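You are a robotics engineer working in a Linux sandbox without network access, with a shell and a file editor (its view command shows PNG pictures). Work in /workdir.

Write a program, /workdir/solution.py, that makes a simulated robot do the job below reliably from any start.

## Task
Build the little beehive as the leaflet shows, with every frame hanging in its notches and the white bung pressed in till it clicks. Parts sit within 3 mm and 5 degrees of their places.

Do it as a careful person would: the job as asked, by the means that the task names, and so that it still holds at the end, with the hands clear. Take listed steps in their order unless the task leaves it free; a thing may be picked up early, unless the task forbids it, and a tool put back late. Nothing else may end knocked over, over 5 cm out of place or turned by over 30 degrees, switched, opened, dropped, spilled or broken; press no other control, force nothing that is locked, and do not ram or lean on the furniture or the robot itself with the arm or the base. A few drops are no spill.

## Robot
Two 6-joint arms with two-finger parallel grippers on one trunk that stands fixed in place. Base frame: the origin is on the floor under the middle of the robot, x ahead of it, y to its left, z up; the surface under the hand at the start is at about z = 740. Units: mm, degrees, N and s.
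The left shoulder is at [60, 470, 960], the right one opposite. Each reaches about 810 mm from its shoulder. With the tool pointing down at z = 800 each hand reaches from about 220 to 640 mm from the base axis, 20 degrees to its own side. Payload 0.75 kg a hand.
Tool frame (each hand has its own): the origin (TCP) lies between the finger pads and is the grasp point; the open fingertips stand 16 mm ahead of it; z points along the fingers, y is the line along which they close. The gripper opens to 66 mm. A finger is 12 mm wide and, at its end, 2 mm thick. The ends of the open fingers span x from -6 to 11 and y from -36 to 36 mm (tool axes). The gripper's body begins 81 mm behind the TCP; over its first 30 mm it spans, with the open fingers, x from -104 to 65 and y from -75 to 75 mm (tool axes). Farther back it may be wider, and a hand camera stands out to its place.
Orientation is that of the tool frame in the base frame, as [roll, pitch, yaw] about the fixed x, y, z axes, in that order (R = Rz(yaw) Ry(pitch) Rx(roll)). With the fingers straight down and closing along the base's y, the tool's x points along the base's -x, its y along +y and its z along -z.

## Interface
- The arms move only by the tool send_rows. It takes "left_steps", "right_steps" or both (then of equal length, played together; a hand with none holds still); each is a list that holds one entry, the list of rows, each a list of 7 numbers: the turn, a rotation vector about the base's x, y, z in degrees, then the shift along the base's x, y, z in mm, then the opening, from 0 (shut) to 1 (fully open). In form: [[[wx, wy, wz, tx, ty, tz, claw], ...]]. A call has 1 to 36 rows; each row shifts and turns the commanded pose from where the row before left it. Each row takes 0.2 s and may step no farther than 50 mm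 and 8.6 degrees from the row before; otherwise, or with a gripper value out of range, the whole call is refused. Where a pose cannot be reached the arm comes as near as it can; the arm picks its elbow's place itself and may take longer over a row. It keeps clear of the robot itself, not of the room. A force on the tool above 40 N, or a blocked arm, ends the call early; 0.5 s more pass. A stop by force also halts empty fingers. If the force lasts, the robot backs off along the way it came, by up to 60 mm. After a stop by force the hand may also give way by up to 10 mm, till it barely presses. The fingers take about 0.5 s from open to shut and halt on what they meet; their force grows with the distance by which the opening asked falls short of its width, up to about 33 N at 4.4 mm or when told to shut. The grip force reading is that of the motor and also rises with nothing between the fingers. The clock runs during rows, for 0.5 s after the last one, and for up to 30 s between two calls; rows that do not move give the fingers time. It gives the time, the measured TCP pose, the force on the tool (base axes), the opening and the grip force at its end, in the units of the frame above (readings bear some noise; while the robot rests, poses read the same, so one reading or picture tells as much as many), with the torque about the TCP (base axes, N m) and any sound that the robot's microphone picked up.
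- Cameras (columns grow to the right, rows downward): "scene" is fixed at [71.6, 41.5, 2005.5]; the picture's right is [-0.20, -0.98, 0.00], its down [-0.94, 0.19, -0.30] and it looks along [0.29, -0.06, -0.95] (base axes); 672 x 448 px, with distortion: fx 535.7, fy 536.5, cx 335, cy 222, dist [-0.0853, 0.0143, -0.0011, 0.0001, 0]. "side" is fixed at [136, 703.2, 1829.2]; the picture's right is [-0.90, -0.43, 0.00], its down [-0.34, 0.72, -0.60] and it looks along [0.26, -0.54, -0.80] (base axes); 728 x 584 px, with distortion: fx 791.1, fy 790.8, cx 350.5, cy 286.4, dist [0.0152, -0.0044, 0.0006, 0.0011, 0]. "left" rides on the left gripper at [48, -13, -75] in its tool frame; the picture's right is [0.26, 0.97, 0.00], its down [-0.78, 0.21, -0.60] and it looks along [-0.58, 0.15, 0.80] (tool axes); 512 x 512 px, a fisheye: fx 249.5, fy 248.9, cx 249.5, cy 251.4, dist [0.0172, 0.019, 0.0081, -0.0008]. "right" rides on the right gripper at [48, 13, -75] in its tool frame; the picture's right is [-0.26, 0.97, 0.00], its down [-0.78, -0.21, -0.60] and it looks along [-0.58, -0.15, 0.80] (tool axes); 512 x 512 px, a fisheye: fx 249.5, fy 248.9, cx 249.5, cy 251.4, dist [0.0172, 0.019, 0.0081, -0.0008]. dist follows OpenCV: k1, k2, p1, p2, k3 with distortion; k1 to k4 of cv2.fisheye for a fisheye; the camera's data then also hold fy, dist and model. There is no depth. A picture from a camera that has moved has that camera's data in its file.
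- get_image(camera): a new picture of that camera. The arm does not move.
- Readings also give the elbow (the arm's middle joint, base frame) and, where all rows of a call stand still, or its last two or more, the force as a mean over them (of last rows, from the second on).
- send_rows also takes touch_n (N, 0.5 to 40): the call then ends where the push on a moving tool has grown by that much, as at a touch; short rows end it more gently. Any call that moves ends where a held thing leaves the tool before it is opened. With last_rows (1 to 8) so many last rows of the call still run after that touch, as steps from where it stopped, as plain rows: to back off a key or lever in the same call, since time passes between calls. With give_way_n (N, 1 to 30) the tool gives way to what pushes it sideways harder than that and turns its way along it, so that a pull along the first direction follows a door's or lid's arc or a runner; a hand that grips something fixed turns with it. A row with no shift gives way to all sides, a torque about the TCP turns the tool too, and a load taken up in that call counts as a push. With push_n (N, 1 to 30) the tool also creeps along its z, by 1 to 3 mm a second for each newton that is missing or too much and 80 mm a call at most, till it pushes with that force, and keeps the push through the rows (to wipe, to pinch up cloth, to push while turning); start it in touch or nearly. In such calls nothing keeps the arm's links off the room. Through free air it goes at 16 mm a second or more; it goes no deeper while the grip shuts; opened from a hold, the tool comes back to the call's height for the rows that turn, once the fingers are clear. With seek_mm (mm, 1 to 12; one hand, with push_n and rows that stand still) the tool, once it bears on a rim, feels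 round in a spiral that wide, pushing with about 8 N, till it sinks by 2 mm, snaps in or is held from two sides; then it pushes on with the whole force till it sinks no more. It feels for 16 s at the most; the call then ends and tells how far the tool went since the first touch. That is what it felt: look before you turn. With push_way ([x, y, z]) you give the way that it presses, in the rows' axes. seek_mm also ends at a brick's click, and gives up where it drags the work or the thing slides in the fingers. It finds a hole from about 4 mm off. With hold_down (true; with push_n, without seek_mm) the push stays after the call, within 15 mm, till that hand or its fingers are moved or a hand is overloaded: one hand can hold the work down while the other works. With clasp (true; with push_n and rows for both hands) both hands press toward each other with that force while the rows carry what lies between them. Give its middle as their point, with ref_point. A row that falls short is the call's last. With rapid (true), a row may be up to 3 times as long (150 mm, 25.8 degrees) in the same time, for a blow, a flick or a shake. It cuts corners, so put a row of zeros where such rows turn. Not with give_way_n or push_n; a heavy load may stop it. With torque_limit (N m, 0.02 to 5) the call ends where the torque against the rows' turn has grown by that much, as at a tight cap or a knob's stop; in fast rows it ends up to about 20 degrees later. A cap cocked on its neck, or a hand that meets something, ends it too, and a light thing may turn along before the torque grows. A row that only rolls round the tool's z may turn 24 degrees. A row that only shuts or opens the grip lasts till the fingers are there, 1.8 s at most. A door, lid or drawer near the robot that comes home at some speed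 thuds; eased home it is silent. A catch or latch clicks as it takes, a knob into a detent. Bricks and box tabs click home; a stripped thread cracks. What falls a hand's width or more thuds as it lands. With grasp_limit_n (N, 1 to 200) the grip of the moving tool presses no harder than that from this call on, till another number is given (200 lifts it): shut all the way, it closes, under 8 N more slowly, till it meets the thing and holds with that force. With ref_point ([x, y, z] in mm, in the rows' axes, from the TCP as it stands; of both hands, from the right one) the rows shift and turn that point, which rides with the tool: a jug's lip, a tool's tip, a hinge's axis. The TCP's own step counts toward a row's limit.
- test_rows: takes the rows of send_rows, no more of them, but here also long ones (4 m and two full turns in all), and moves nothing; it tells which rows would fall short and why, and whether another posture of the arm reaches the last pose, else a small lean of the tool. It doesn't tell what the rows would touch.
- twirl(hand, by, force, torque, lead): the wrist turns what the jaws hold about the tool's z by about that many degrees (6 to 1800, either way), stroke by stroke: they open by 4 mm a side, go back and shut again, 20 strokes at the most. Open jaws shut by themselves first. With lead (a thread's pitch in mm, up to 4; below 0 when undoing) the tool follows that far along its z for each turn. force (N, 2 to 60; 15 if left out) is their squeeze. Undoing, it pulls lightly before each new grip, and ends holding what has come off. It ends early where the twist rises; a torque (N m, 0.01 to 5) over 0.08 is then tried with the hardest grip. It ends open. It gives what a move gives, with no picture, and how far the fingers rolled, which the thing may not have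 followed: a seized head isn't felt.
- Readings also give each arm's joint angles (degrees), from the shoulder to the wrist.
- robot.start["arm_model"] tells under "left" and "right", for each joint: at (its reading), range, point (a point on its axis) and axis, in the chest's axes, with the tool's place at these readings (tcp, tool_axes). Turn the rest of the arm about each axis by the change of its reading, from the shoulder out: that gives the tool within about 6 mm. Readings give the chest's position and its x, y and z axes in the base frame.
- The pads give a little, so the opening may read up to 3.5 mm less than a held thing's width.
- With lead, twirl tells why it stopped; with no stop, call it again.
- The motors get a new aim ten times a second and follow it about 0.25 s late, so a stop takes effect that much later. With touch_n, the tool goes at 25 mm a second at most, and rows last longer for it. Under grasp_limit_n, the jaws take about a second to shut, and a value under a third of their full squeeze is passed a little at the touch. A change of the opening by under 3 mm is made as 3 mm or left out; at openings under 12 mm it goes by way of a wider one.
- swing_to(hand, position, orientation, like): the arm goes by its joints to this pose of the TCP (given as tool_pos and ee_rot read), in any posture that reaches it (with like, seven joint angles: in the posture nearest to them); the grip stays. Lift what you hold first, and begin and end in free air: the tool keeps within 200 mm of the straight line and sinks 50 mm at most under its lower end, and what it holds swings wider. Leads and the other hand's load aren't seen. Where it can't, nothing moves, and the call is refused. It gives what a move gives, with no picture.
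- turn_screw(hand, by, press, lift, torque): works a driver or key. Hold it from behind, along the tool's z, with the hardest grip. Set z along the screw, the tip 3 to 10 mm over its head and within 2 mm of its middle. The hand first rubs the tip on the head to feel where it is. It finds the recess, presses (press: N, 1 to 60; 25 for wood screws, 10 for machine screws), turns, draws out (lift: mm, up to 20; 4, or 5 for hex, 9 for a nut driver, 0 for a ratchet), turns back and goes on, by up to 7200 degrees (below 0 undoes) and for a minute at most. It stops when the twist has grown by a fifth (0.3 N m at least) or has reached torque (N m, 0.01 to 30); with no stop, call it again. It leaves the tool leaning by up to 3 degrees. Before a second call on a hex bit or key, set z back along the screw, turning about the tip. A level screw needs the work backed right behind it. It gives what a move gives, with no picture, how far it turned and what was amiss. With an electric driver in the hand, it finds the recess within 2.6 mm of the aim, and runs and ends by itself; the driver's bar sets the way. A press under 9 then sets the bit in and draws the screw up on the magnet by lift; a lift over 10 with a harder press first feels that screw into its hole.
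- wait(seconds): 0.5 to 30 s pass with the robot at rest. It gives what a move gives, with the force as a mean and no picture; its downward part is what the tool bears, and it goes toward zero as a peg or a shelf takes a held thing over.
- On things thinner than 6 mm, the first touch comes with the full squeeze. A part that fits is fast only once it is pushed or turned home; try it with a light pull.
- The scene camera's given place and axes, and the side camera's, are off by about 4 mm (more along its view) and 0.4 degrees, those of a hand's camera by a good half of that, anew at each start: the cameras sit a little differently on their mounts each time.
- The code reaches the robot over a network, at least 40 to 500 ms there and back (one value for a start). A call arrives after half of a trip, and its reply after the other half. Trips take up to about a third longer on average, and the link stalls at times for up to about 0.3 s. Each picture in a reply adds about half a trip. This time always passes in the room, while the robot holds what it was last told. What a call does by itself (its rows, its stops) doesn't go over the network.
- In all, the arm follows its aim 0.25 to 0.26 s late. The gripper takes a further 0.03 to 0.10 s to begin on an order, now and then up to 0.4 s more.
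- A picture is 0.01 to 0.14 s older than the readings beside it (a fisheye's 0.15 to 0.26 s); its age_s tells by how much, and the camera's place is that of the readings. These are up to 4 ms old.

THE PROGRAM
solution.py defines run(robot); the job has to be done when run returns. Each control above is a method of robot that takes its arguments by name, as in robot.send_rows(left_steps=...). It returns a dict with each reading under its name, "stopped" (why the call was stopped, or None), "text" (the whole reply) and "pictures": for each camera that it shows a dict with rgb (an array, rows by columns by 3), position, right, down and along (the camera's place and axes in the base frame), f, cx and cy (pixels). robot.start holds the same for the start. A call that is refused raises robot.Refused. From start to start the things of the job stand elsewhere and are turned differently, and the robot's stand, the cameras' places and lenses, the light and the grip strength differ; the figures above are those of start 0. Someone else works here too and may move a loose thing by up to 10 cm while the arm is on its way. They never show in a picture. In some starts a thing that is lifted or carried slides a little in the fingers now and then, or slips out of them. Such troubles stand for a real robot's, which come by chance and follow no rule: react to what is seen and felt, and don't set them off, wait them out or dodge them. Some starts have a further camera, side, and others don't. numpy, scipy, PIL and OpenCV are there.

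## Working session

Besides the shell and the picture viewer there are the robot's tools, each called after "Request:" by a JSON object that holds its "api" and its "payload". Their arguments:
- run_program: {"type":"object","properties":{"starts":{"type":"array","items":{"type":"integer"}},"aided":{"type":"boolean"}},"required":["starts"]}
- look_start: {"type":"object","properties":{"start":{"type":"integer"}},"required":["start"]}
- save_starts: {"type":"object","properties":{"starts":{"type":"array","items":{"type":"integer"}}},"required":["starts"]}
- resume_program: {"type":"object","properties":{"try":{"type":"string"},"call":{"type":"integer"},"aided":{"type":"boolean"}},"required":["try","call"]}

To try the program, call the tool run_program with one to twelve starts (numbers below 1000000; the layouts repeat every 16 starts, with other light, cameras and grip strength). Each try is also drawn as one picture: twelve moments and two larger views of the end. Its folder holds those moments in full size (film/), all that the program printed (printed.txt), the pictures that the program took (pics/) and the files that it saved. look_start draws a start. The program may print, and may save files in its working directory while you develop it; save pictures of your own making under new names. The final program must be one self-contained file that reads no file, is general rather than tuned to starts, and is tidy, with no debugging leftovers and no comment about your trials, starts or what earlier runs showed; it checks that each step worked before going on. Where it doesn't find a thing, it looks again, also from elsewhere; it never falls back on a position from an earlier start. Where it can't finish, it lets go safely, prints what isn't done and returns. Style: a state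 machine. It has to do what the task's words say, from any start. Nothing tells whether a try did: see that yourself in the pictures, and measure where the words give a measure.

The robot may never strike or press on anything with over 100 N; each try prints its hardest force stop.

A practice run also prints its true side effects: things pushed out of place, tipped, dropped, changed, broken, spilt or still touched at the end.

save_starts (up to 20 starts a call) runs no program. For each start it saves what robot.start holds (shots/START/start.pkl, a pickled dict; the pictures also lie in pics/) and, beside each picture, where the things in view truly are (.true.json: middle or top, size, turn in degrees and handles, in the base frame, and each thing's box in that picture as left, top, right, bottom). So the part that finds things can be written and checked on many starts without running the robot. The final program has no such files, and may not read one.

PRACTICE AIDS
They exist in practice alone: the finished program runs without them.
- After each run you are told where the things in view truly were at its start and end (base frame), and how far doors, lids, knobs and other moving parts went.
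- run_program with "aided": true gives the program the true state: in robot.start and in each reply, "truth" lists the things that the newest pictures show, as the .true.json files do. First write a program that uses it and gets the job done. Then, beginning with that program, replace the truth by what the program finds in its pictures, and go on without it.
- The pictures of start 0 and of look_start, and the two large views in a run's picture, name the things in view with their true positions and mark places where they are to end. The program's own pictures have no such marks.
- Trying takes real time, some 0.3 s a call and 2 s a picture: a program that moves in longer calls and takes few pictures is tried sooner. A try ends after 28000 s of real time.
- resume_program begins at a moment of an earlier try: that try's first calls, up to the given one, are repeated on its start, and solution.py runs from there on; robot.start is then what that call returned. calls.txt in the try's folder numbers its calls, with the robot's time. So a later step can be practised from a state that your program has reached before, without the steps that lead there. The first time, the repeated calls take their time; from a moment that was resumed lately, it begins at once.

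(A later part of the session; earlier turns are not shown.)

```bash
cd /workdir; cat src/c_belief.py src/d_sight.py
```

```text
# ---------------------------------------------------------------------------------------------------- kinematics

SHOULDER = {'left': (60, 470, 960), 'right': (60, -470, 960)}
UPPER_ARM, FOREARM, HAND = np.hypot(60, 300), 300.0, 199.8
ELBOW_SET = np.degrees(np.arctan2(60, 300))
JOINT_OFFSETS = ((0, 0, 0), (0, 0, 0), (60, 0, 300), (0, 0, FOREARM), (0, 0, 0), (0, 0, HAND))
JOINT_AXES = np.eye(3)[[2, 1, 1, 2, 1, 2]]
CAMERA_MOUNT = {'left': at(47.8, -13.4, -75.5, -104.83) @ turned(x=36.63) @ turned(z=180),
                'right': at(48.1, 12.6, -75.05, -75.17) @ turned(x=36.63) @ turned(z=180)}


def links(q):
    """The poses of an arm's six links, seen from its shoulder; the last one is the tool's."""
    return list(itertools.accumulate(map(pose, JOINT_OFFSETS, JOINT_AXES * np.asarray(q)[:, None]), np.matmul))


def joints_for(T):
    """Joint angles for tool poses seen from the shoulder; the arm is straight where one is too far."""
    x, y, z = np.moveaxis(T[..., :3, 3] - HAND * T[..., :3, 2], -1, 0)
    bend = np.arccos(np.clip((x * x + y * y + z * z - UPPER_ARM ** 2 - FOREARM ** 2) / (2 * UPPER_ARM * FOREARM), -1, 1))
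    slope = np.arctan2(np.hypot(x, y), z) - np.arctan2(FOREARM * np.sin(bend), UPPER_ARM + FOREARM * np.cos(bend))
    waist = np.arctan2(y, x)
    c, s = np.cos(waist)[..., None], np.sin(waist)[..., None]
    outward, across, up = c * T[..., 0, :] + s * T[..., 1, :], c * T[..., 1, :] - s * T[..., 0, :], T[..., 2, :]
    c, s = np.cos(slope + bend)[..., None], np.sin(slope + bend)[..., None]
    under, ahead = c * outward - s * up, s * outward + c * up
    q = (waist, slope, bend, np.arctan2(across[..., 2], under[..., 2]), np.arccos(np.clip(ahead[..., 2], -1, 1)),
         np.arctan2(ahead[..., 1], -ahead[..., 0]))
    return np.degrees(np.stack(q, -1)) + (0, -ELBOW_SET, ELBOW_SET, 0, 0, 0)


def strain(q):
    """How awkward postures are: 0 if easy, 1 at the edge of what the arm can be trusted with."""
    easy = np.array([(-100, -60, 60, -130, 35, -135), (100, 60, 135, 130, 108, 135)])
    edge = np.array([(-130, -85, 28, -166, 14, -166), (130, 68, 155, 166, 122, 166)])
    return np.maximum(np.maximum((q - easy[0]) / (edge[0] - easy[0]), (q - easy[1]) / (edge[1] - easy[1])).max(-1), 0)


# ---------------------------------------------------------------------------------------------------- belief

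class Belief:
    """A Kalman filter over small corrections, six numbers each, to a tree of frames."""

    def __init__(self):
        self.frames = []
        self.covariance = np.zeros((0, 0))

    def add(self, frame):
        self.frames.append(frame)
        self.covariance = np.pad(self.covariance, (0, 6))
        return slice(len(self.covariance) - 6, len(self.covariance))

    def correct(self, change):
        for frame in self.frames:
            frame.correct(change[frame.slot])

    def save(self):
        return self.covariance.copy(), [dict(vars(frame)) for frame in self.frames]

    def restore(self, saved):
        self.covariance = saved[0].copy()
        for frame, values in zip(self.frames, saved[1]):
            frame.__dict__ = dict(values)


class Frame:
    """A frame whose pose in its parent (or in the room) is known only so well."""

    def __init__(self, belief, parent, local, spread):
        self.belief, self.slot = belief, belief.add(self)
        self.put(parent, local, spread)

    @property
    def pose(self):
        return self.parent.pose @ self.local if self.parent else self.local

    def own_motion(self):
        return adjoint(self.pose)

    def motion(self):
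        """How the frame moves with each of the filter's numbers."""
        J = self.parent.motion() if self.parent else np.zeros((6, len(self.belief.covariance)))
        J[:, self.slot] += self.own_motion()
        return J

    def correct(self, change):
        self.local = self.local @ pose(change[:3], change[3:])

    def put(self, parent, local, spread):
        """Forgets where the frame was and places it anew."""
        self.parent, self.local = parent, local
        self.belief.covariance[self.slot] = self.belief.covariance[:, self.slot] = 0
        self.loosen(spread)

    def loosen(self, spread, axes=np.eye(4)):
        """Allows that the frame has moved by about so much, along and round axes that are given in its own."""
        modes = adjoint(axes) * spread
        self.belief.covariance[self.slot, self.slot] += modes @ modes.T

    def hand_to(self, parent):
        """Lets the frame ride with another parent from where it is now."""
        T, P = self.pose, self.belief.covariance
        rows = adjoint(inverse(T)) @ (self.motion() - (parent.motion() if parent else 0))
        P[self.slot] = rows @ P
        P[:, self.slot] = P @ rows.T
        self.parent, self.local = parent, inverse(parent.pose) @ T if parent else T

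    def rides_on(self, frame):
        return self is frame or self.parent is not None and self.parent.rides_on(frame)


class Joints(Frame):
    """The end of an arm; its six numbers are what the joints' readings are off by."""

    def __init__(self, belief, shoulder):
        self.reading, self.error = np.zeros(6), np.zeros(6)
        super().__init__(belief, shoulder, np.eye(4), (1, 1, 1, 3, 3, 4))

    def read(self, q):
        self.reading, self.local = q, links(q + self.error)[-1]

    def own_motion(self):
        chain = links(self.reading + self.error)
        return np.array([adjoint(self.parent.pose @ T)[:, 3:] @ axis for T, axis in zip(chain, JOINT_AXES)]).T

    def correct(self, change):
        self.error = self.error + change
        self.read(self.reading)


class Body(Frame):
    """A thing of the kit. Of its edge samples, the last picture should have shown so many, and this part did match."""

    def __init__(self, belief, kind, parent=None, local=None, spread=(0,) * 6):
        super().__init__(belief, parent, at(z=TABLE_Z) if local is None else local, spread)
        self.kind, self.shape = kind, shape_of(kind)
        self.found, self.shown, self.match = False, 0, 0

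    @property
    def root(self):
        return self.parent.root if isinstance(self.parent, Body) else self


def placed(bodies, T=np.eye(4)):
    return [(body.shape, T @ body.pose) for body in bodies]


# ---------------------------------------------------------------------------------------------------- pictures

COLOUR_LOW, COLOUR_STEP, COLOUR_BINS = np.array([3.1, -0.8, -1.2]), np.array([0.15, 0.03, 0.03]), (20, 70, 64)


def tones(logs):
    """Brightness, redness and blueness of logarithmic colours."""
    return logs @ np.array([[0, 1, 0], [1, -1, -1], [0, 0, 1]], np.float32)


def colour_bin(logs):
    cell = ((tones(logs) - COLOUR_LOW) / COLOUR_STEP + 0.5).astype(int)
    return np.ravel_multi_index(np.moveaxis(cell, -1, 0), COLOUR_BINS, mode='clip')


@functools.lru_cache(None)
def likeness():
    """How well each colour bin suits each material, from 0 to 1. Anything suits the background."""
    bins = np.indices(COLOUR_BINS).reshape(3, -1).T * COLOUR_STEP + COLOUR_LOW
    table = np.ones((BACKGROUND + 1, len(bins)), np.float32)
    for row, colours in zip(table, PALETTE.values()):
        shade, middle, lit = np.array(colours)
        ramp = np.vstack([np.linspace(*ends, 7) for ends in ((0.4 * shade, shade), (shade, middle), (middle, lit), (lit, 1.3 * lit))])
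        usual = np.r_[np.geomspace(0.02, 0.3, 7), np.ones(14), np.geomspace(0.3, 0.02, 7)]
        row[:] = np.max([weight * np.exp(-0.5 * (((bins - tone) / (0.16, 0.055, 0.055)) ** 2).sum(1))
                         for weight, tone in zip(usual, tones(np.log(ramp + 25)))], 0)
    return table


class Camera(Frame):
    """A camera's true place, and the tint in which it shows the table."""
    tint, checked = None, False


class Picture:
    """One picture with its lens, balanced on the table's colour, and with the robot's own dark shape masked."""

    def __init__(self, shot, camera):
        self.camera = camera
        self.focal = np.array([shot['f'], shot.get('fy', shot['f'])], float)
        self.centre = np.array([shot['cx'], shot['cy']], float)
        self.fisheye = shot.get('model') == 'fisheye'
        self.distortion = np.array(shot.get('dist', (0,) * 5), float)
        rgb = cv2.GaussianBlur(np.float32(shot['rgb']), (0, 0), 0.6)
        self.size = np.array(rgb.shape[1::-1])
        rgb *= self.balance(rgb)
        self.logs = np.log(rgb + 25)
        soft = cv2.GaussianBlur(rgb, (0, 0), 1.0)
        dark = np.uint8((soft.max(2) < 85) & (np.ptp(soft, axis=2) < 16))
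        _, label, stats, _ = cv2.connectedComponentsWithStats(cv2.morphologyEx(dark, cv2.MORPH_OPEN, np.ones((3, 3))))
        self.hidden = cv2.dilate(np.uint8((stats[:, cv2.CC_STAT_AREA] > 2000)[label] & (label > 0)), np.ones((9, 9)))

    @staticmethod
    def given_pose(shot):
        axes = np.c_[shot['right'], shot['down'], shot['along']]
        return pose(shot['position'], turn_of(axes))

    def balance(self, rgb):
        """Gains that give the commonest wood colour the table's value."""
        table = np.array(PALETTE['table'][1], np.float32)
        sample = tones(np.log(rgb[::4, ::4].reshape(-1, 3) + 1))
        sample = sample[sample[:, 0] > np.log(70)]
        if self.camera.tint is None:
            count, red, blue = np.histogram2d(*sample[:, 1:].T, bins=50, range=((0, 0.5), (-0.65, -0.15)))
            i, j = np.unravel_index(ndimage.gaussian_filter(count, 2, mode='constant').argmax(), count.shape)
            self.camera.tint = np.array([red[i], blue[j]]) + 0.005
        wood = sample[norm(sample[:, 1:] - self.camera.tint, axis=1) < 0.04, 0]
        level = np.median(wood) if len(wood) > 100 else np.log(table[1])
        return np.float32(table / np.exp(level + np.insert(self.camera.tint, 1, 0)))

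    def project(self, points):
        """Pixels of points that are given in the camera's axes."""
        k = self.distortion
        if self.fisheye:
            off = np.hypot(points[..., 0], points[..., 1]) + 1e-9
            angle = np.arctan2(off, points[..., 2])
            flat = points[..., :2] * (angle * np.polyval([*k[3::-1], 1], angle ** 2) / off)[..., None]
        else:
            x, y = np.moveaxis(np.clip(points[..., :2] / np.maximum(points[..., 2:], 1), -1.3, 1.3), -1, 0)
            r2 = x * x + y * y
            gain = 1 + r2 * (k[0] + r2 * (k[1] + r2 * k[4])) + 2 * (k[2] * y + k[3] * x)
            flat = np.stack([x * gain + k[3] * r2, y * gain + k[2] * r2], -1)
        return flat * self.focal + self.centre

    def hide(self, corners):
        hull = cv2.convexHull(np.int32(np.rint(self.project(corners))))
        cv2.fillConvexPoly(self.hidden, hull, 1)
        cv2.polylines(self.hidden, [hull], True, 1, 4)

    def reveal_beside(self, centres, radius):
        """Ahead of a hand's own fingertips, what is dark can be the robot only toward these balls."""
        beside = np.zeros_like(self.hidden)
        cv2.circle(beside[:int(self.centre[1] - 0.3 * self.focal[1])], np.int32(self.centre), int(1.1 * self.focal[0]), 1, -1)
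        for pixel, distance in zip(self.project(centres), norm(centres, axis=1)):
            cv2.circle(beside, np.int32(pixel), int(1.3 * self.focal[0] * radius / distance), 0, -1)
        self.hidden &= 1 - beside

    def rays(self, pixels):
        flat = ((np.asarray(pixels, float) - self.centre) / self.focal).reshape(-1, 1, 2)
        flat = (cv2.fisheye if self.fisheye else cv2).undistortPoints(flat, np.eye(3), self.distortion)[:, 0]
        return unit(np.c_[flat, np.ones(len(flat))])

    def shows(self, points):
        """Which of these points (camera axes) fall in the picture and beside the robot."""
        pixels = self.project(points)
        column, row = np.clip(pixels, 0, self.size - 1).astype(int).T
        inside = ((pixels > 4) & (pixels < self.size - 5)).all(1) & (unit(points)[:, 2] > 0.35)
        return inside & (self.hidden[row, column] == 0)


# ---------------------------------------------------------------------------------------------------- edge matching

class Edges:
    """Sample points on the edges that a picture should show, and the evidence for them along their normals."""

    def __init__(self, picture, poses, body, points, tangents, sides):
        self.picture, self.body, self.sides = picture, body, sides
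        self.pixel = picture.project(points)
        self.along = unit(picture.project(points + 0.1 * tangents) - self.pixel)
        self.normal = self.along[:, ::-1] * (-1, 1)
        slope = np.stack([((picture.project(points + 0.01 * e) - self.pixel) * self.normal).sum(1) * 100
                          for e in np.eye(3)], 1)
        self.share = np.where(sides[0] != sides[1], 1.0, 0.35)
        self.weight = self.share / (1 + (0.3 * norm(slope, axis=1)) ** 2)
        self.shift = np.zeros((len(body), 6 * len(poses)))      # pixels per small motion of each body
        motion = np.c_[slope, np.radians(np.cross(points, slope))]
        for i, T in enumerate(poses):
            self.shift[body == i, 6 * i:6 * i + 6] = motion[body == i] @ adjoint(T)

    @classmethod
    def of(cls, picture, bodies):
        view = placed(bodies, inverse(picture.camera.pose))
        samples = []
        for i, (shape, T) in enumerate(view):
            points, tangents = apply(T, shape.edge), shape.tangent @ T[:3, :3].T
            spacing = shape.EDGE_STEP * picture.focal[0] * norm(np.cross(points, tangents), axis=1) / (points ** 2).sum(1)
            keep = np.flatnonzero(shape.rank < spacing / (4 if picture.fisheye else 2.5))
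            keep = keep[picture.shows(points[keep])]
            samples.append((np.full(len(keep), i), points[keep], tangents[keep]))
        body, points, tangents = map(np.concatenate, zip(*samples))
        rays = unit(points)
        aside = np.cross(rays, tangents)
        seen = (cast(rays, view)[0] > norm(points, axis=1) - 0.8) & (norm(aside, axis=1) > 0.15)
        body, points, tangents, rays, aside = (v[seen] for v in (body, points, tangents, rays, unit(aside)))
        hits = [cast(unit(rays + side / picture.focal[0] * aside), view)[1:] for side in (-1.2, 1.2)]
        owner, material, face = np.array(hits).transpose(1, 0, 2)
        keep = ((material[0] != material[1]) | (face[0] != face[1])) & (owner == body).any(0)
        return cls(picture, [T for _, T in view], body[keep], points[keep], tangents[keep], material[:, keep])

    def scan(self, reach, masked=True):
        """Measures, every half pixel up to reach on both sides, the contrast and how like the edge it looks."""
        steps = np.arange(-reach - 2, reach + 2.01, 0.5)
        line = self.pixel[:, None] + steps[:, None] * self.normal[:, None]
        logs = sum(cv2.remap(self.picture.logs, np.float32(line + off * self.along[:, None]), None, cv2.INTER_CUBIC,
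                             borderMode=cv2.BORDER_REPLICATE) for off in (-1.3, 0, 1.3)) / 3
        change = (logs[:, 6:-2] - logs[:, 2:-6]) / 2
        self.steps = steps[4:-4]
        self.contrast = np.sqrt(change.mean(2) ** 2 + 6 * change.var(2))
        bins = colour_bin(logs)
        suits = likeness()[self.sides[0][:, None], bins[:, :-8]] * likeness()[self.sides[1][:, None], bins[:, 8:]]
        self.evidence = self.contrast ** 2 / (self.contrast ** 2 + 0.045 ** 2) * (0.15 + 0.85 * suits ** 0.2)
        if masked:
            self.evidence *= cv2.remap(self.picture.hidden, np.float32(line[:, 4:-4]), None, cv2.INTER_NEAREST) == 0

    def search(self, rows, start, modes, rng):
        """The mix of modes (pixels per sample, unit prior) that lays these samples best on the evidence."""
        spread = np.sqrt((modes ** 2).sum(1).mean())
        if spread < 1.2:
            return np.zeros(modes.shape[1])
        every = slice(None, None, len(rows) // 500 + 1)
        rows, start, modes = rows[every], start[every], modes[every]
        evidence = self.evidence[rows] - ndimage.uniform_filter1d(self.evidence[rows], 41, 1)
        mean, scatter = np.zeros(modes.shape[1]), 1.5 * np.eye(modes.shape[1])
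        for blur in np.geomspace(np.clip(spread, 2, 6), 1.5, 6):
            mixes = rng.multivariate_normal(mean, scatter, 600, check_valid='ignore')
            index = np.clip((mixes @ modes.T + start - self.steps[0]) * 2 + 0.5, 0, len(self.steps) - 1).astype(int)
            score = ndimage.gaussian_filter1d(evidence, blur, 1)[np.arange(len(rows)), index] @ self.share[rows]
            best = mixes[np.argsort(0.003 * (mixes ** 2).sum(1) - score / (self.share[rows].sum() + 10))[:25]]
            mean, scatter = best.mean(0), 1.2 * np.cov(best.T)
        return best[0]

    def nearest(self, expected, width):
        """For each sample the offset of the likeliest contrast peak near the expected one, and its evidence."""
        c = self.contrast
        peak = (c[:, 1:-1] > c[:, :-2]) & (c[:, 1:-1] >= c[:, 2:])
        worth = peak * self.evidence[:, 1:-1]
        pull = np.exp(-0.5 * ((self.steps[1:-1] - expected[:, None]) / width) ** 2)
        i, j = np.arange(len(c)), (worth * c[:, 1:-1] ** 0.3 * pull).argmax(1)
        before, top, after = c[i, j], c[i, j + 1], c[i, j + 2]
        return self.steps[j + 1] + 0.25 * np.clip((after - before) / (2 * top - before - after + 1e-9), -1, 1), worth[i, j]

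    def fit(self, prior, motion, origin, widths):
        """Robust fit of the bodies' motions. Gives them, their information, and each body's samples and match."""
        count = len(prior) // 6
        expected = np.bincount(self.body, self.share, count)
        trusted = np.ones(count)
        for width in widths:
            offset, worth = self.nearest(self.shift @ (motion - origin), width)
            offset += self.shift @ origin
            for _ in range(3):
                weight = trusted[self.body] * self.weight * worth / (1 + (2 * (offset - self.shift @ motion) / width) ** 2) ** 2
                information = self.shift.T @ (self.shift * weight[:, None])
                motion = np.linalg.solve(np.eye(len(prior)) + prior @ information, prior @ self.shift.T @ (weight * offset))
            agrees = np.minimum(2 * worth, 1) * self.share * (abs(offset - self.shift @ motion) * np.sqrt(self.weight / self.share) < 1)
            match = np.bincount(self.body, agrees, count) / np.maximum(expected, 1)
            trusted = (match > GOOD_MATCH) & (expected >= 8)
        return motion, information, expected * (expected >= 8), match * (expected >= 8)


GOOD_MATCH = 0.45
MODEL_ERROR, RANGE_ERROR = (0.12, 0.12, 0.12, 0.08, 0.08, 0.08), 0.003
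FINGER_OUTLINE = (((-13.7, 36.6, -15), (-1.5, 32.9, 15.8)), ((-1.5, 32.9, 15.8), (8.4, 33.1, 15.7)),
                  ((7.9, 37.1, 15), (12.5, 46.8, -8)))


def root_of(covariance):
    values, vectors = np.linalg.eigh(covariance)
    return vectors * np.sqrt(np.maximum(values, 1e-10))


class Sighting:
    """Brings the belief in line with one picture of some frames."""

    def __init__(self, picture, frames):
        self.picture, self.frames, self.belief = picture, frames, picture.camera.belief
        self.eye = picture.camera.motion()
        self.rows = np.vstack([adjoint(inverse(f.pose)) @ (f.motion() - self.eye) for f in frames])
        self.gain = self.belief.covariance @ self.rows.T
        ranges = [np.r_[RANGE_ERROR * (inverse(f.pose) @ picture.camera.pose)[:3, 3], 0, 0, 0] for f in frames]
        self.prior = self.rows @ self.gain + linalg.block_diag(*(np.diag(MODEL_ERROR) ** 2 + np.outer(r, r) for r in ranges))
        self.applied = np.zeros(len(self.gain))

    def adopt(self, motion, information=None):
        change = self.gain @ np.linalg.solve(self.prior, motion)
        self.belief.correct(change - self.applied)
        self.applied = change
        if information is not None:
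            learnt = np.linalg.solve(np.eye(len(motion)) + information @ self.prior, information)
            P = self.belief.covariance - self.gain @ learnt @ self.gain.T
            self.belief.covariance = (P + P.T) / 2

    def rough_motion(self, edges, rng):
        """Searches first for the camera's error, which all bodies share, then for each body's own."""
        P = self.belief.covariance
        eye = adjoint(inverse(self.picture.camera.pose)) @ self.eye
        shared = np.linalg.solve(root_of(eye @ P @ eye.T), eye @ self.gain).T
        own = self.prior - shared @ shared.T
        motion = shared @ edges.search(np.arange(len(edges.body)), np.zeros(len(edges.body)), edges.shift @ shared, rng)
        for i in np.flatnonzero(np.bincount(edges.body) > 12):
            rows, part = np.flatnonzero(edges.body == i), slice(6 * i, 6 * i + 6)
            modes = root_of(own[part, part])
            motion[part] += modes @ edges.search(rows, edges.shift[rows] @ motion, edges.shift[rows, part] @ modes, rng)
        return motion

    def match_bodies(self, rng):
        for body in self.frames:
            body.shown = body.match = 0
        edges = Edges.of(self.picture, self.frames)
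        if len(edges.body) < 12:
            return
        spread = np.sqrt(np.percentile((edges.shift @ self.prior * edges.shift).sum(1), 98))
        edges.scan(int(np.clip(3 * spread + 4, 8, 45)))
        motion = self.rough_motion(edges, rng)
        motion = edges.fit(self.prior, motion, 0 * motion, (3, 2))[0]
        self.adopt(motion)
        edges = Edges.of(self.picture, self.frames)
        if len(edges.body) < 12:
            return self.adopt(0 * motion)
        edges.scan(5)
        motion, information, *counts = edges.fit(self.prior, motion, self.rows @ self.applied, (2, 1.5, 1.5))
        self.adopt(motion, information)
        for body, shown, match in zip(self.frames, *counts):
            body.shown, body.match = shown, match

    def match_fingers(self, rng):
        """Finds how a hand's camera sits, from the outline of the fully open fingers."""
        T = inverse(self.picture.camera.local)
        lines = np.array([np.array(line)[::side] * (1, side, 1) for side in (1, -1) for line in FINGER_OUTLINE])
        points = np.linspace(lines[:, 0], lines[:, 1], 12)[2:-2].reshape(-1, 3)
        tangents = np.tile(unit(lines[:, 1] - lines[:, 0]), (8, 1))
        sides = np.repeat([[BACKGROUND], [MATERIALS.index('robot')]], len(points), 1)
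        edges = Edges(self.picture, [T], np.zeros(len(points), int), apply(T, points), tangents @ T[:3, :3].T, sides)
        edges.scan(25, masked=False)
        modes = root_of(self.prior)
        motion = modes @ edges.search(np.arange(len(points)), np.zeros(len(points)), edges.shift @ modes, rng)
        motion, information, _, (match,) = edges.fit(self.prior, motion, 0 * motion, (3, 2))
        if match > 0.7:
            self.adopt(motion, information / 4)
        return match > 0.7
```

```bash
cd /workdir; cat src/e_find.py src/f_arm.py
```

```text
# ---------------------------------------------------------------------------------------------------- finding things

WORK_AREA = np.array([(120, -700), (1000, 600)])
WHOLE_AREA = np.c_[WORK_AREA[[0, 1, 1, 0], 0], WORK_AREA[[0, 0, 1, 1], 1]]


class Template:
    """Points with their materials on a thing, and just outside its outline, as seen from each of many sides."""
    INSIDE, OUTSIDE, GRID = 140, 90, 80

    def __init__(self, parts, rng):
        corners = np.vstack([apply(T, shape.corners) for shape, T in parts])
        self.middle, self.radius = (corners.min(0) + corners.max(0)) / 2, norm(np.ptp(corners, axis=0)) / 2
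        up, around = np.linspace(0.995, 0.35, 36), np.arange(36) * 2.4
        self.sides = np.c_[np.sqrt(1 - up * up) * np.cos(around), np.sqrt(1 - up * up) * np.sin(around), up]
        self.points, self.material = map(np.array, zip(*(self.view(parts, side, rng) for side in self.sides)))

    def view(self, parts, side, rng):
        eye, right = self.middle + 1000 * side, unit(np.cross(side, (0, 0, 1)))
        ticks, cell = np.linspace(-self.radius - 12, self.radius + 12, self.GRID, retstep=True)
        rays = unit(ticks[:, None, None] * right + ticks[:, None] * np.cross(side, right) - 1000 * side).reshape(-1, 3)
        depth, body, material, _ = cast(rays, [(shape, pose(-eye) @ T) for shape, T in parts])
        gap, (row, column) = ndimage.distance_transform_edt(body.reshape(self.GRID, -1) < 0, cell, return_indices=True)
        chance = (body >= 0) * (np.bincount(material, body >= 0)[material] + 10) ** -0.85     # rare colours tell most
        chance[np.isin(material, [MATERIALS.index('lime'), MATERIALS.index('pine')])] /= 3
        chosen = np.r_[rng.choice(len(rays), self.INSIDE, p=chance / chance.sum()),
                       np.resize(rng.permutation(np.flatnonzero((gap > 4) & (gap < 13))), self.OUTSIDE)]
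        source = (row * self.GRID + column).ravel()[chosen]
        return np.float32(eye + rays[chosen] * depth[source, None]), material[source]


def table_spots(picture, rays, height=TABLE_Z):
    eye = picture.camera.pose
    rays = rays @ eye[:3, :3].T
    return eye[:2, 3] + rays[:, :2] * (height - eye[2, 3]) / np.minimum(rays[:, 2:], -0.05)


def table_outline(picture):
    """The convex outline of the wood that a picture shows in front of the robot."""
    wood = np.uint8(likeness()[MATERIALS.index('table'), colour_bin(picture.logs)] > 0.3)
    label = cv2.connectedComponents(cv2.morphologyEx(wood, cv2.MORPH_OPEN, np.ones((9, 9))))[1]
    row, column = np.nonzero(label)
    spots, label = table_spots(picture, picture.rays(np.c_[column, row])), label[row, column]
    near = np.isin(label, label[norm(spots - WORK_AREA.mean(0), axis=1) < 400])
    return cv2.convexHull(np.float32(spots[near & margin_in(WHOLE_AREA, spots, 0)]))[:, 0]


def margin_in(hull, spots, margin):
    """Which spots lie so far inside a convex outline."""
    inward = unit(np.roll(hull, -1, 0) - hull)[:, ::-1] * (-1, 1)
    return (spots @ inward.T - (hull * inward).sum(1)).min(1) > margin


class Finder:
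    """Searches a whole picture for a thing that rests on the table, by its colours and outline."""

    def __init__(self, picture, table, rng):
        self.picture, self.table, self.rng = picture, table, rng
        self.bins = colour_bin(picture.logs)
        self.pixels = np.indices(self.bins.shape)[::-1, ::2, ::2].reshape(2, -1).T
        self.rays = picture.rays(self.pixels)
        self.open = picture.hidden == 0
        over_table = margin_in(table, table_spots(picture, self.rays), 0)
        count = np.bincount(self.bins[::2, ::2].ravel(), over_table + 0.01, np.prod(COLOUR_BINS)).reshape(COLOUR_BINS)
        common = ndimage.gaussian_filter(count / count.sum(), (1, 1.8, 1.8)).ravel()
        telling = likeness() / likeness().sum(1, keepdims=True) / (common + 2e-5)
        bare = likeness()[MATERIALS.index('table')] ** 0.3
        self.odds = np.minimum(np.log(telling + 0.25 + (1 - bare) * likeness() ** 0.15), 2)
        self.odds[BACKGROUND] = 2 * bare - 1

    def leave_out(self, bodies):
        """Pixels that these bodies account for count neither for nor against another."""
        covered = np.zeros(self.bins.shape, np.uint8)
        column, row = self.pixels[cast(self.rays, placed(bodies, inverse(self.picture.camera.pose)))[1] >= 0].T
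        covered[row, column] = 1
        self.open &= cv2.dilate(covered, np.ones((4, 4))) == 0

    def score(self, template, guesses):
        """How well the picture bears out guesses (x, y, yaw) of the template's middle."""
        eye = self.picture.camera.pose
        turns = Rotation.from_euler('z', guesses[:, 2:], degrees=True).as_matrix()
        offset = np.c_[guesses[:, :2], np.full(len(guesses), template.middle[2])] - eye[:3, 3]
        side = (np.einsum('nij,ni->nj', turns, offset) @ template.sides.T).argmin(1)
        points = (template.points[side] - template.middle) @ (eye[:3, :3].T @ turns).transpose(0, 2, 1)
        pixels = np.rint(self.picture.project(points + (offset @ eye[:3, :3])[:, None])).astype(int)
        inside = np.clip(pixels, 0, self.picture.size - 1)
        row, column = inside[..., 1], inside[..., 0]
        bins, counts = self.bins[row, column], self.open[row, column] & (inside == pixels).all(2)
        own, table = self.odds[template.material[side], bins] * counts, self.odds[BACKGROUND, bins] * counts
        return own[:, :template.INSIDE].mean(1) + (0.7 * table - 0.5 * np.maximum(own, 0))[:, template.INSIDE:].mean(1)

    def guesses(self, template, count, spot, within, turn):
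        """Places that put some point of the thing on a pixel of that point's colour."""
        spots = table_spots(self.picture, self.rays, template.middle[2])
        column, row = self.pixels.T
        usable = self.open[row, column] & margin_in(self.table, spots, -20)
        usable &= norm(spots - spot, axis=1) < within + template.radius
        points, materials = template.points[:, :template.INSIDE], template.material[:, :template.INSIDE]
        kinds = np.setdiff1d(materials, BACKGROUND)
        found = [np.zeros((0, 3))]
        for material in kinds:
            chance = usable * np.maximum(self.odds[material, self.bins[row, column]], 0) ** 4
            if chance.any():
                rays = self.rng.choice(self.rays, count // len(kinds), p=chance / chance.sum())
                point = self.rng.choice(points[materials == material], len(rays))
                yaw = self.rng.uniform(-turn, turn, (len(rays), 1))
                lever = Rotation.from_euler('z', yaw, degrees=True).apply(template.middle - point)
                found.append(np.c_[table_spots(self.picture, rays, point[:, 2:]) + lever[:, :2], yaw])
        found = np.vstack(found)
        return found[margin_in(self.table, found[:, :2], 5) & (norm(found[:, :2] - spot, axis=1) < within)]

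    def climb(self, template, guesses, count, steps):
        """Improves the best few of some guesses that differ from each other."""
        guesses = guesses[np.argsort(-self.score(template, guesses))]
        scale, peaks = np.array([1, 1, np.degrees(1 / template.radius)]), []
        while len(guesses) and len(peaks) < count:
            best, off = guesses[:1], guesses - guesses[0]
            guesses = guesses[(norm(off[:, :2], axis=1) > 20) | (abs(wrap(off[:, 2])) > 40 * scale[2])]
            for step in steps:
                near = np.vstack([best, self.rng.choice(best, 60) + self.rng.normal(0, step, (60, 3)) * scale])
                best = near[np.argsort(-self.score(template, near))[:5]]
            peaks.append(best[0])
        return np.array(peaks)

    def find(self, parts, spot, within, turn):
        """Scores and shifts over the table that fit these (shape, pose) pairs to the picture."""
        template = Template(parts, self.rng)
        guesses = self.guesses(template, 5000, spot, within, turn)
        if not len(guesses):
            return []
        guesses = self.climb(template, self.climb(template, guesses, 25, (20, 12, 7)), 5, (10, 6, 4, 2.5, 1.5))
        scores = self.score(template, guesses)
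        return [(score, at(x, y, 0, yaw) @ at(*-template.middle[:2]))
                for score, (x, y, yaw) in zip(scores, guesses) if score > max(0.3, scores.max() - 0.6)]


# ---------------------------------------------------------------------------------------------------- arms

class Setback(Exception):
    """A step did not work as meant."""


class Lost(Setback):
    """A thing that the job needs can't be found or taken."""


FULL_OPENING = 66.0
FINGERTIP = np.array([3.4, 0, 15.7])
PAD = pose(FINGERTIP - (0, 0, 8))
# Cuts through a finger: z, x from, x to, how far the inner face stands back, how far the outer one stands out.
FINGER_CUTS = np.array([(-73, -23, 22, 5, 29), (-51, -29, 28, 4, 26), (-34, -22, 19, 3, 23), (-16, -15, 15, 2, 16.5),
                        (0, -8, 11, 1, 8.5), (15.8, -2, 9, 0, 2)])
MODELS['hand'] = [box('robot', (-40, 24), 78, (-104, -73)), box('robot', (-40, 24), 45, (-230, -104)),
                  box('robot', (-116, -40), 23, (-138, -96)), box('robot', (24, 64), 24, (-92, -72)),
                  box('robot', 26, 32, (-73, -34)), box('robot', 16, 22, (-34, -8)), box('robot', (-6, 10), 12, (-8, 16))]


@functools.lru_cache(None)
def skin(kind, step=9):
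    """Points all over a model, to test it against others."""
    shape, points = shape_of(kind), []
    for middle, half, is_round in zip(shape.middle, shape.half, shape.round):
        grid = np.array(list(itertools.product(*(np.linspace(-1, 1, int(2 * h / step) + 2) for h in half))))
        grid = grid[abs(grid).max(1) == 1]
        if is_round:
            grid[:, :2] /= np.maximum(norm(grid[:, :2], axis=1, keepdims=True), 1)
        points.append(middle + half * grid)
    return np.vstack(points)


@functools.lru_cache(None)
def hand_skin(opening):
    """Points all over the gripper at this opening, in the tool's axes."""
    body = skin('hand', 16)
    points = list(body[body[:, 2] < -70])
    for z in np.r_[np.linspace(15.8, -10, 9), np.linspace(-16, -70, 9)]:
        low, high, inner, outer = (np.interp(z, FINGER_CUTS[:, 0], column) for column in FINGER_CUTS.T[1:])
        across = [(x, outer) for x in np.linspace(low, high, int((high - low) / 6) + 2)]
        across += itertools.product((low, high), np.linspace(inner, outer, int((outer - inner) / 6) + 2)[:-1])
        points += [(x, side * (opening / 2 + y), z) for x, y in across for side in (-1, 1)]
    return np.array(points)


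def tool_pose(tip, yaw, tilt):
    """The tool with its fingertips here, pointing down and tilted toward the yaw, its camera underneath."""
    return at(*tip, yaw) @ turned(y=180 - tilt) @ pose(-FINGERTIP)


class Arm:
    """One arm. It is steered by joint angles, with the lead that each joint's friction asks for."""
    WOBBLE = np.array([0.25, 0.25, 0.25, 0.08, 0.08, 0.08])
    STICKY = np.array([0, 1, 1, 0, 0, 0])

    def __init__(self, robot, belief, side):
        self.robot, self.side = robot, side
        self.shoulder = Frame(belief, None, pose(SHOULDER[side]), (6, 3, 2, 0.4, 0.4, 0.01))
        self.joints = Joints(belief, self.shoulder)
        self.tool = Frame(belief, self.joints, np.eye(4), self.WOBBLE)
        self.camera = Camera(belief, self.tool, CAMERA_MOUNT[side], (2.5, 2.5, 2.5, 0.25, 0.25, 0.25))
        self.opening, self.load = FULL_OPENING, None
        self.parked = np.array([20 if side == 'left' else -20, -15, 100, 0, 75, 0])
        self.command, self.command_known = None, False
        self.learnt, self.drift, self.urge = np.zeros((2, 6)), np.zeros(6), np.zeros(6)
        self.clicks = 0
        self.note(robot.start)

    def note(self, reply):
        turn = Rotation.from_euler('xyz', reply[self.side + '_ee_rot'], degrees=True).as_rotvec(degrees=True)
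        self.read(pose(reply[self.side + '_tool_pos'], turn))
        self.width, self.force = reply[self.side + '_gripper_width'], np.array(reply[self.side + '_contact_force'])
        self.clicks += any(sound in str(reply.get('heard')) for sound in ('snap', 'click'))
        return reply

    def read(self, T):
        q = joints_for(inverse(pose(SHOULDER[self.side])) @ T)
        kept = np.exp(-abs(q - self.joints.reading).max() / 4)
        P, slot = self.tool.belief.covariance, self.tool.slot
        P[slot] *= kept
        P[:, slot] *= kept
        self.tool.local = between(np.eye(4), self.tool.local, kept)
        self.tool.loosen(self.WOBBLE * np.sqrt(1 - kept ** 2))
        self.joints.read(q)

    def as_read(self, q):
        return pose(SHOULDER[self.side]) @ links(q)[-1]

    def pose_at(self, q):
        return self.shoulder.pose @ links(q + self.joints.error)[-1] @ self.tool.local

    def spine(self):
        """Points along the arm, from the shoulder to the tool."""
        joints = apply(self.shoulder.pose, [T[:3, 3] for T in links(self.joints.reading)])
        return np.linspace(joints[:-1], joints[1:], 6).reshape(-1, 3)

    def posture(self, T):
        """The readings at which the tool truly has these poses."""
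        return joints_for(inverse(self.shoulder.pose) @ T @ inverse(self.tool.local)) - self.joints.error

    def leads(self, q):
        """How far the command must lie from the reading to turn each joint down (row 0) or up (row 1)."""
        elbow = UPPER_ARM * np.sin(np.radians(q[1] + ELBOW_SET))
        weight = 2.9 * elbow + 1.7 * FOREARM * np.sin(np.radians(q[1] + q[2]))
        return self.learnt + self.drift + np.array([(-0.14, -0.4 - 0.002 * weight, -0.85, -0.07, -0.18, -0.07),
                                                    (0.14, -0.1, 0, 0.07, 0.18, 0.07)])

    def swing(self, q):
        """Goes to a posture by the robot's own planner, which also sets the command afresh."""
        T = self.as_read(q)
        angles = Rotation.from_matrix(T[:3, :3]).as_euler('xyz', degrees=True)
        mirror = -1 if self.side == 'left' else 1
        like = np.insert(q * (mirror, 1, 1, mirror, 1, mirror), 2, 0)
        self.note(self.robot.swing_to(hand=self.side, position=T[:3, 3].tolist(), orientation=angles.tolist(),
                                      like=like.tolist()))
        self.command, self.command_known, self.urge = T, True, np.zeros(6)

    def send(self, rows):
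        rows = [[*map(float, row), self.opening / FULL_OPENING] for row in rows]
        for first in range(0, len(rows), 36):
            reply = self.note(self.robot.send_rows(**{self.side + '_steps': [rows[first:first + 36]]}))
            trouble = reply['stopped'] or next((key for key in reply if 'out of reach' in key), None)
            if trouble:
                self.command, self.command_known, self.urge = self.as_read(self.joints.reading), False, np.zeros(6)
                raise Setback(f'the {self.side} arm stopped: {trouble}')

    def rows_to(self, order, step=45):
        T = self.as_read(np.maximum(order + self.urge, (-180, -180, 23, -180, -180, -180)))
        turn, shift = turn_of(T @ inverse(self.command)), (T - self.command)[:3, 3]
        count = int(max(norm(shift) / step, norm(turn) / 8.4)) + 1
        self.command = T
        return [np.r_[turn, shift] / count] * count

    def follow(self, postures, urge=None):
        """Passes through postures and comes to rest softly. In touch with something, each joint is urged on
        by so many degrees; in free air the joints' friction is learnt on the way."""
        start = here = self.joints.reading
        order = joints_for(inverse(pose(SHOULDER[self.side])) @ self.command) - self.urge
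        self.urge = np.zeros(6) if urge is None else urge
        self.drift = self.drift * np.exp(-abs(postures[-1] - start).max() / 15)
        before, last = [start, *postures][-2:]
        way, rows = np.zeros(6, int), []
        for q in (*postures[:-1], 0.7 * last + 0.3 * before, last):
            moves = abs(q - here) > 0.01
            way, here = np.where(moves, np.sign(q - here), way), np.where(moves, q, here)
            lead = np.where(way < 0, *self.leads(q))
            if not rows:
                rows = self.rows_to(np.where(moves, start + lead, order))      # takes up the slack first
            order = np.where(moves, q + lead, order)
            rows += self.rows_to(order)
        hold = order + self.STICKY * abs(way) * 0.6 * (self.leads(last).mean(0) - lead)
        self.send(rows + [np.zeros(6)] * 2 + self.rows_to(order if self.urge.any() else hold))
        surprise = np.clip(order - self.joints.reading - lead, -0.8, 0.8) * abs(way)
        if urge is None:
            self.learnt = self.learnt + 0.12 * surprise * np.array([way < 0, way > 0])
            self.drift = self.drift + 0.5 * surprise

    def relax(self):
        """Stays where it is and presses on nothing."""
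        self.urge = np.zeros(6)
        self.send(self.rows_to(self.joints.reading + self.leads(self.joints.reading).mean(0), 15))

    def line(self, *poses, start=None, spacing=15):
        """Postures along straight lines through true tool poses."""
        path = []
        for A, B in zip((self.tool.pose if start is None else start, *poses), poses):
            distance, angle = apart(A, B)
            path += [between(A, B, part) for part in np.linspace(0, 1, int((distance + 3 * angle) / spacing) + 2)[1:]]
        return self.posture(np.array(path))

    def within_reach(self, T):
        """The pose, drawn level toward the shoulder if it is too far."""
        wrist = apply(T, (0, 0, -HAND)) - self.shoulder.pose[:3, 3]
        excess = norm(wrist[:2]) - np.sqrt(max(597 ** 2 - wrist[2] ** 2, 0))
        return at(*-max(excess, 0) * unit(wrist[:2])) @ T

    def crossings(self, A, B):
        """Two ways from pose A to pose B: one that keeps a load upright, and one straight through the joints."""
        first, last = self.posture(A), self.posture(B)
        change = abs(last - first)
        parts = np.linspace(0, 1, int(max(norm(change[:3] / (4.2, 4.2, 6.5)), norm(change[3:]) / 8)) + 2)
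        straight = first + parts[:, None] * (last - first)
        headings = [wrap(yaw_of(T @ turned(z=90)) - 90 - q[0]) + q[0] for T, q in ((A, first), (B, last))]
        upright = []
        for part, q in zip(parts, straight):
            T = turned(z=np.interp(part, (0, 1), headings)) @ between(turned(z=-headings[0]) @ A, turned(z=-headings[1]) @ B, part)
            T[:3, 3] = apply(self.pose_at(q), (0, 0, -HAND)) + HAND * T[:3, 2]
            upright.append(T)
        return self.posture(np.array(upright)), straight

    def step_to(self, frame, goal):
        """The posture that brings a pose riding with the tool near its goal, sparing the joints that stick most."""
        tolerance = np.array([0.4, 0.4, 1.0, 0.6, 0.6, 0.25])
        miss, options = inverse(frame) @ goal, []
        miss = np.r_[miss[:3, 3], turn_of(miss)] / tolerance
        for shoulder, elbow in itertools.product((0, 1), repeat=2):
            J = adjoint(inverse(frame)) @ self.joints.own_motion() / tolerance[:, None] * (1, shoulder, elbow, 1, 1, 1)
            step = np.linalg.solve(J.T @ J + 0.1 * np.eye(6), J.T @ miss)
            options.append((norm(miss - J @ step) ** 2 + 1.5 * shoulder + 0.8 * elbow, step))
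        return self.joints.reading + min(options, key=lambda option: option[0])[1]

    def guide(self, local, goal, free=True, insist=False, within=0.6):
        """Moves an upright frame that rides with the tool straight to a goal. Insisting adds to the last push."""
        friction = self.learnt, self.drift
        for attempt in range(4 if free else 1):
            frame = self.tool.pose @ local
            (distance, angle), miss = apart(frame, goal), (goal - frame)[:3, 3]
            if attempt and miss[2] < -6:        # something is in the way
                self.learnt, self.drift = friction
                return
            if attempt and norm(miss / (within, within, 2.5)) < 1 and angle < 1:
                return
            path = self.line(goal @ inverse(local), spacing=8) if distance + 3 * angle > 8 else [self.step_to(frame, goal)]
            if strain(np.array(path)).max() > 1.18:
                raise Setback(f'the {self.side} arm is at the end of its reach')
            self.follow(path, None if free else self.urge + insist * (path[-1] - self.joints.reading))

    def push(self, local, goal):
        """Pushes a frame that rides with the tool down on a goal, harder and harder, till something clicks."""
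        for _ in range(20):
            if self.clicks or norm(self.force) > 34:
                return
            self.guide(local, at(z=-3) @ goal, free=False, insist=True)

    def rise(self, height):
        self.follow(self.line(self.within_reach(at(z=height) @ self.tool.pose), spacing=10))

    def open_to(self, opening):
        self.opening = float(np.clip(opening, 0, FULL_OPENING))
        self.send([np.zeros(6)] * 3)
```

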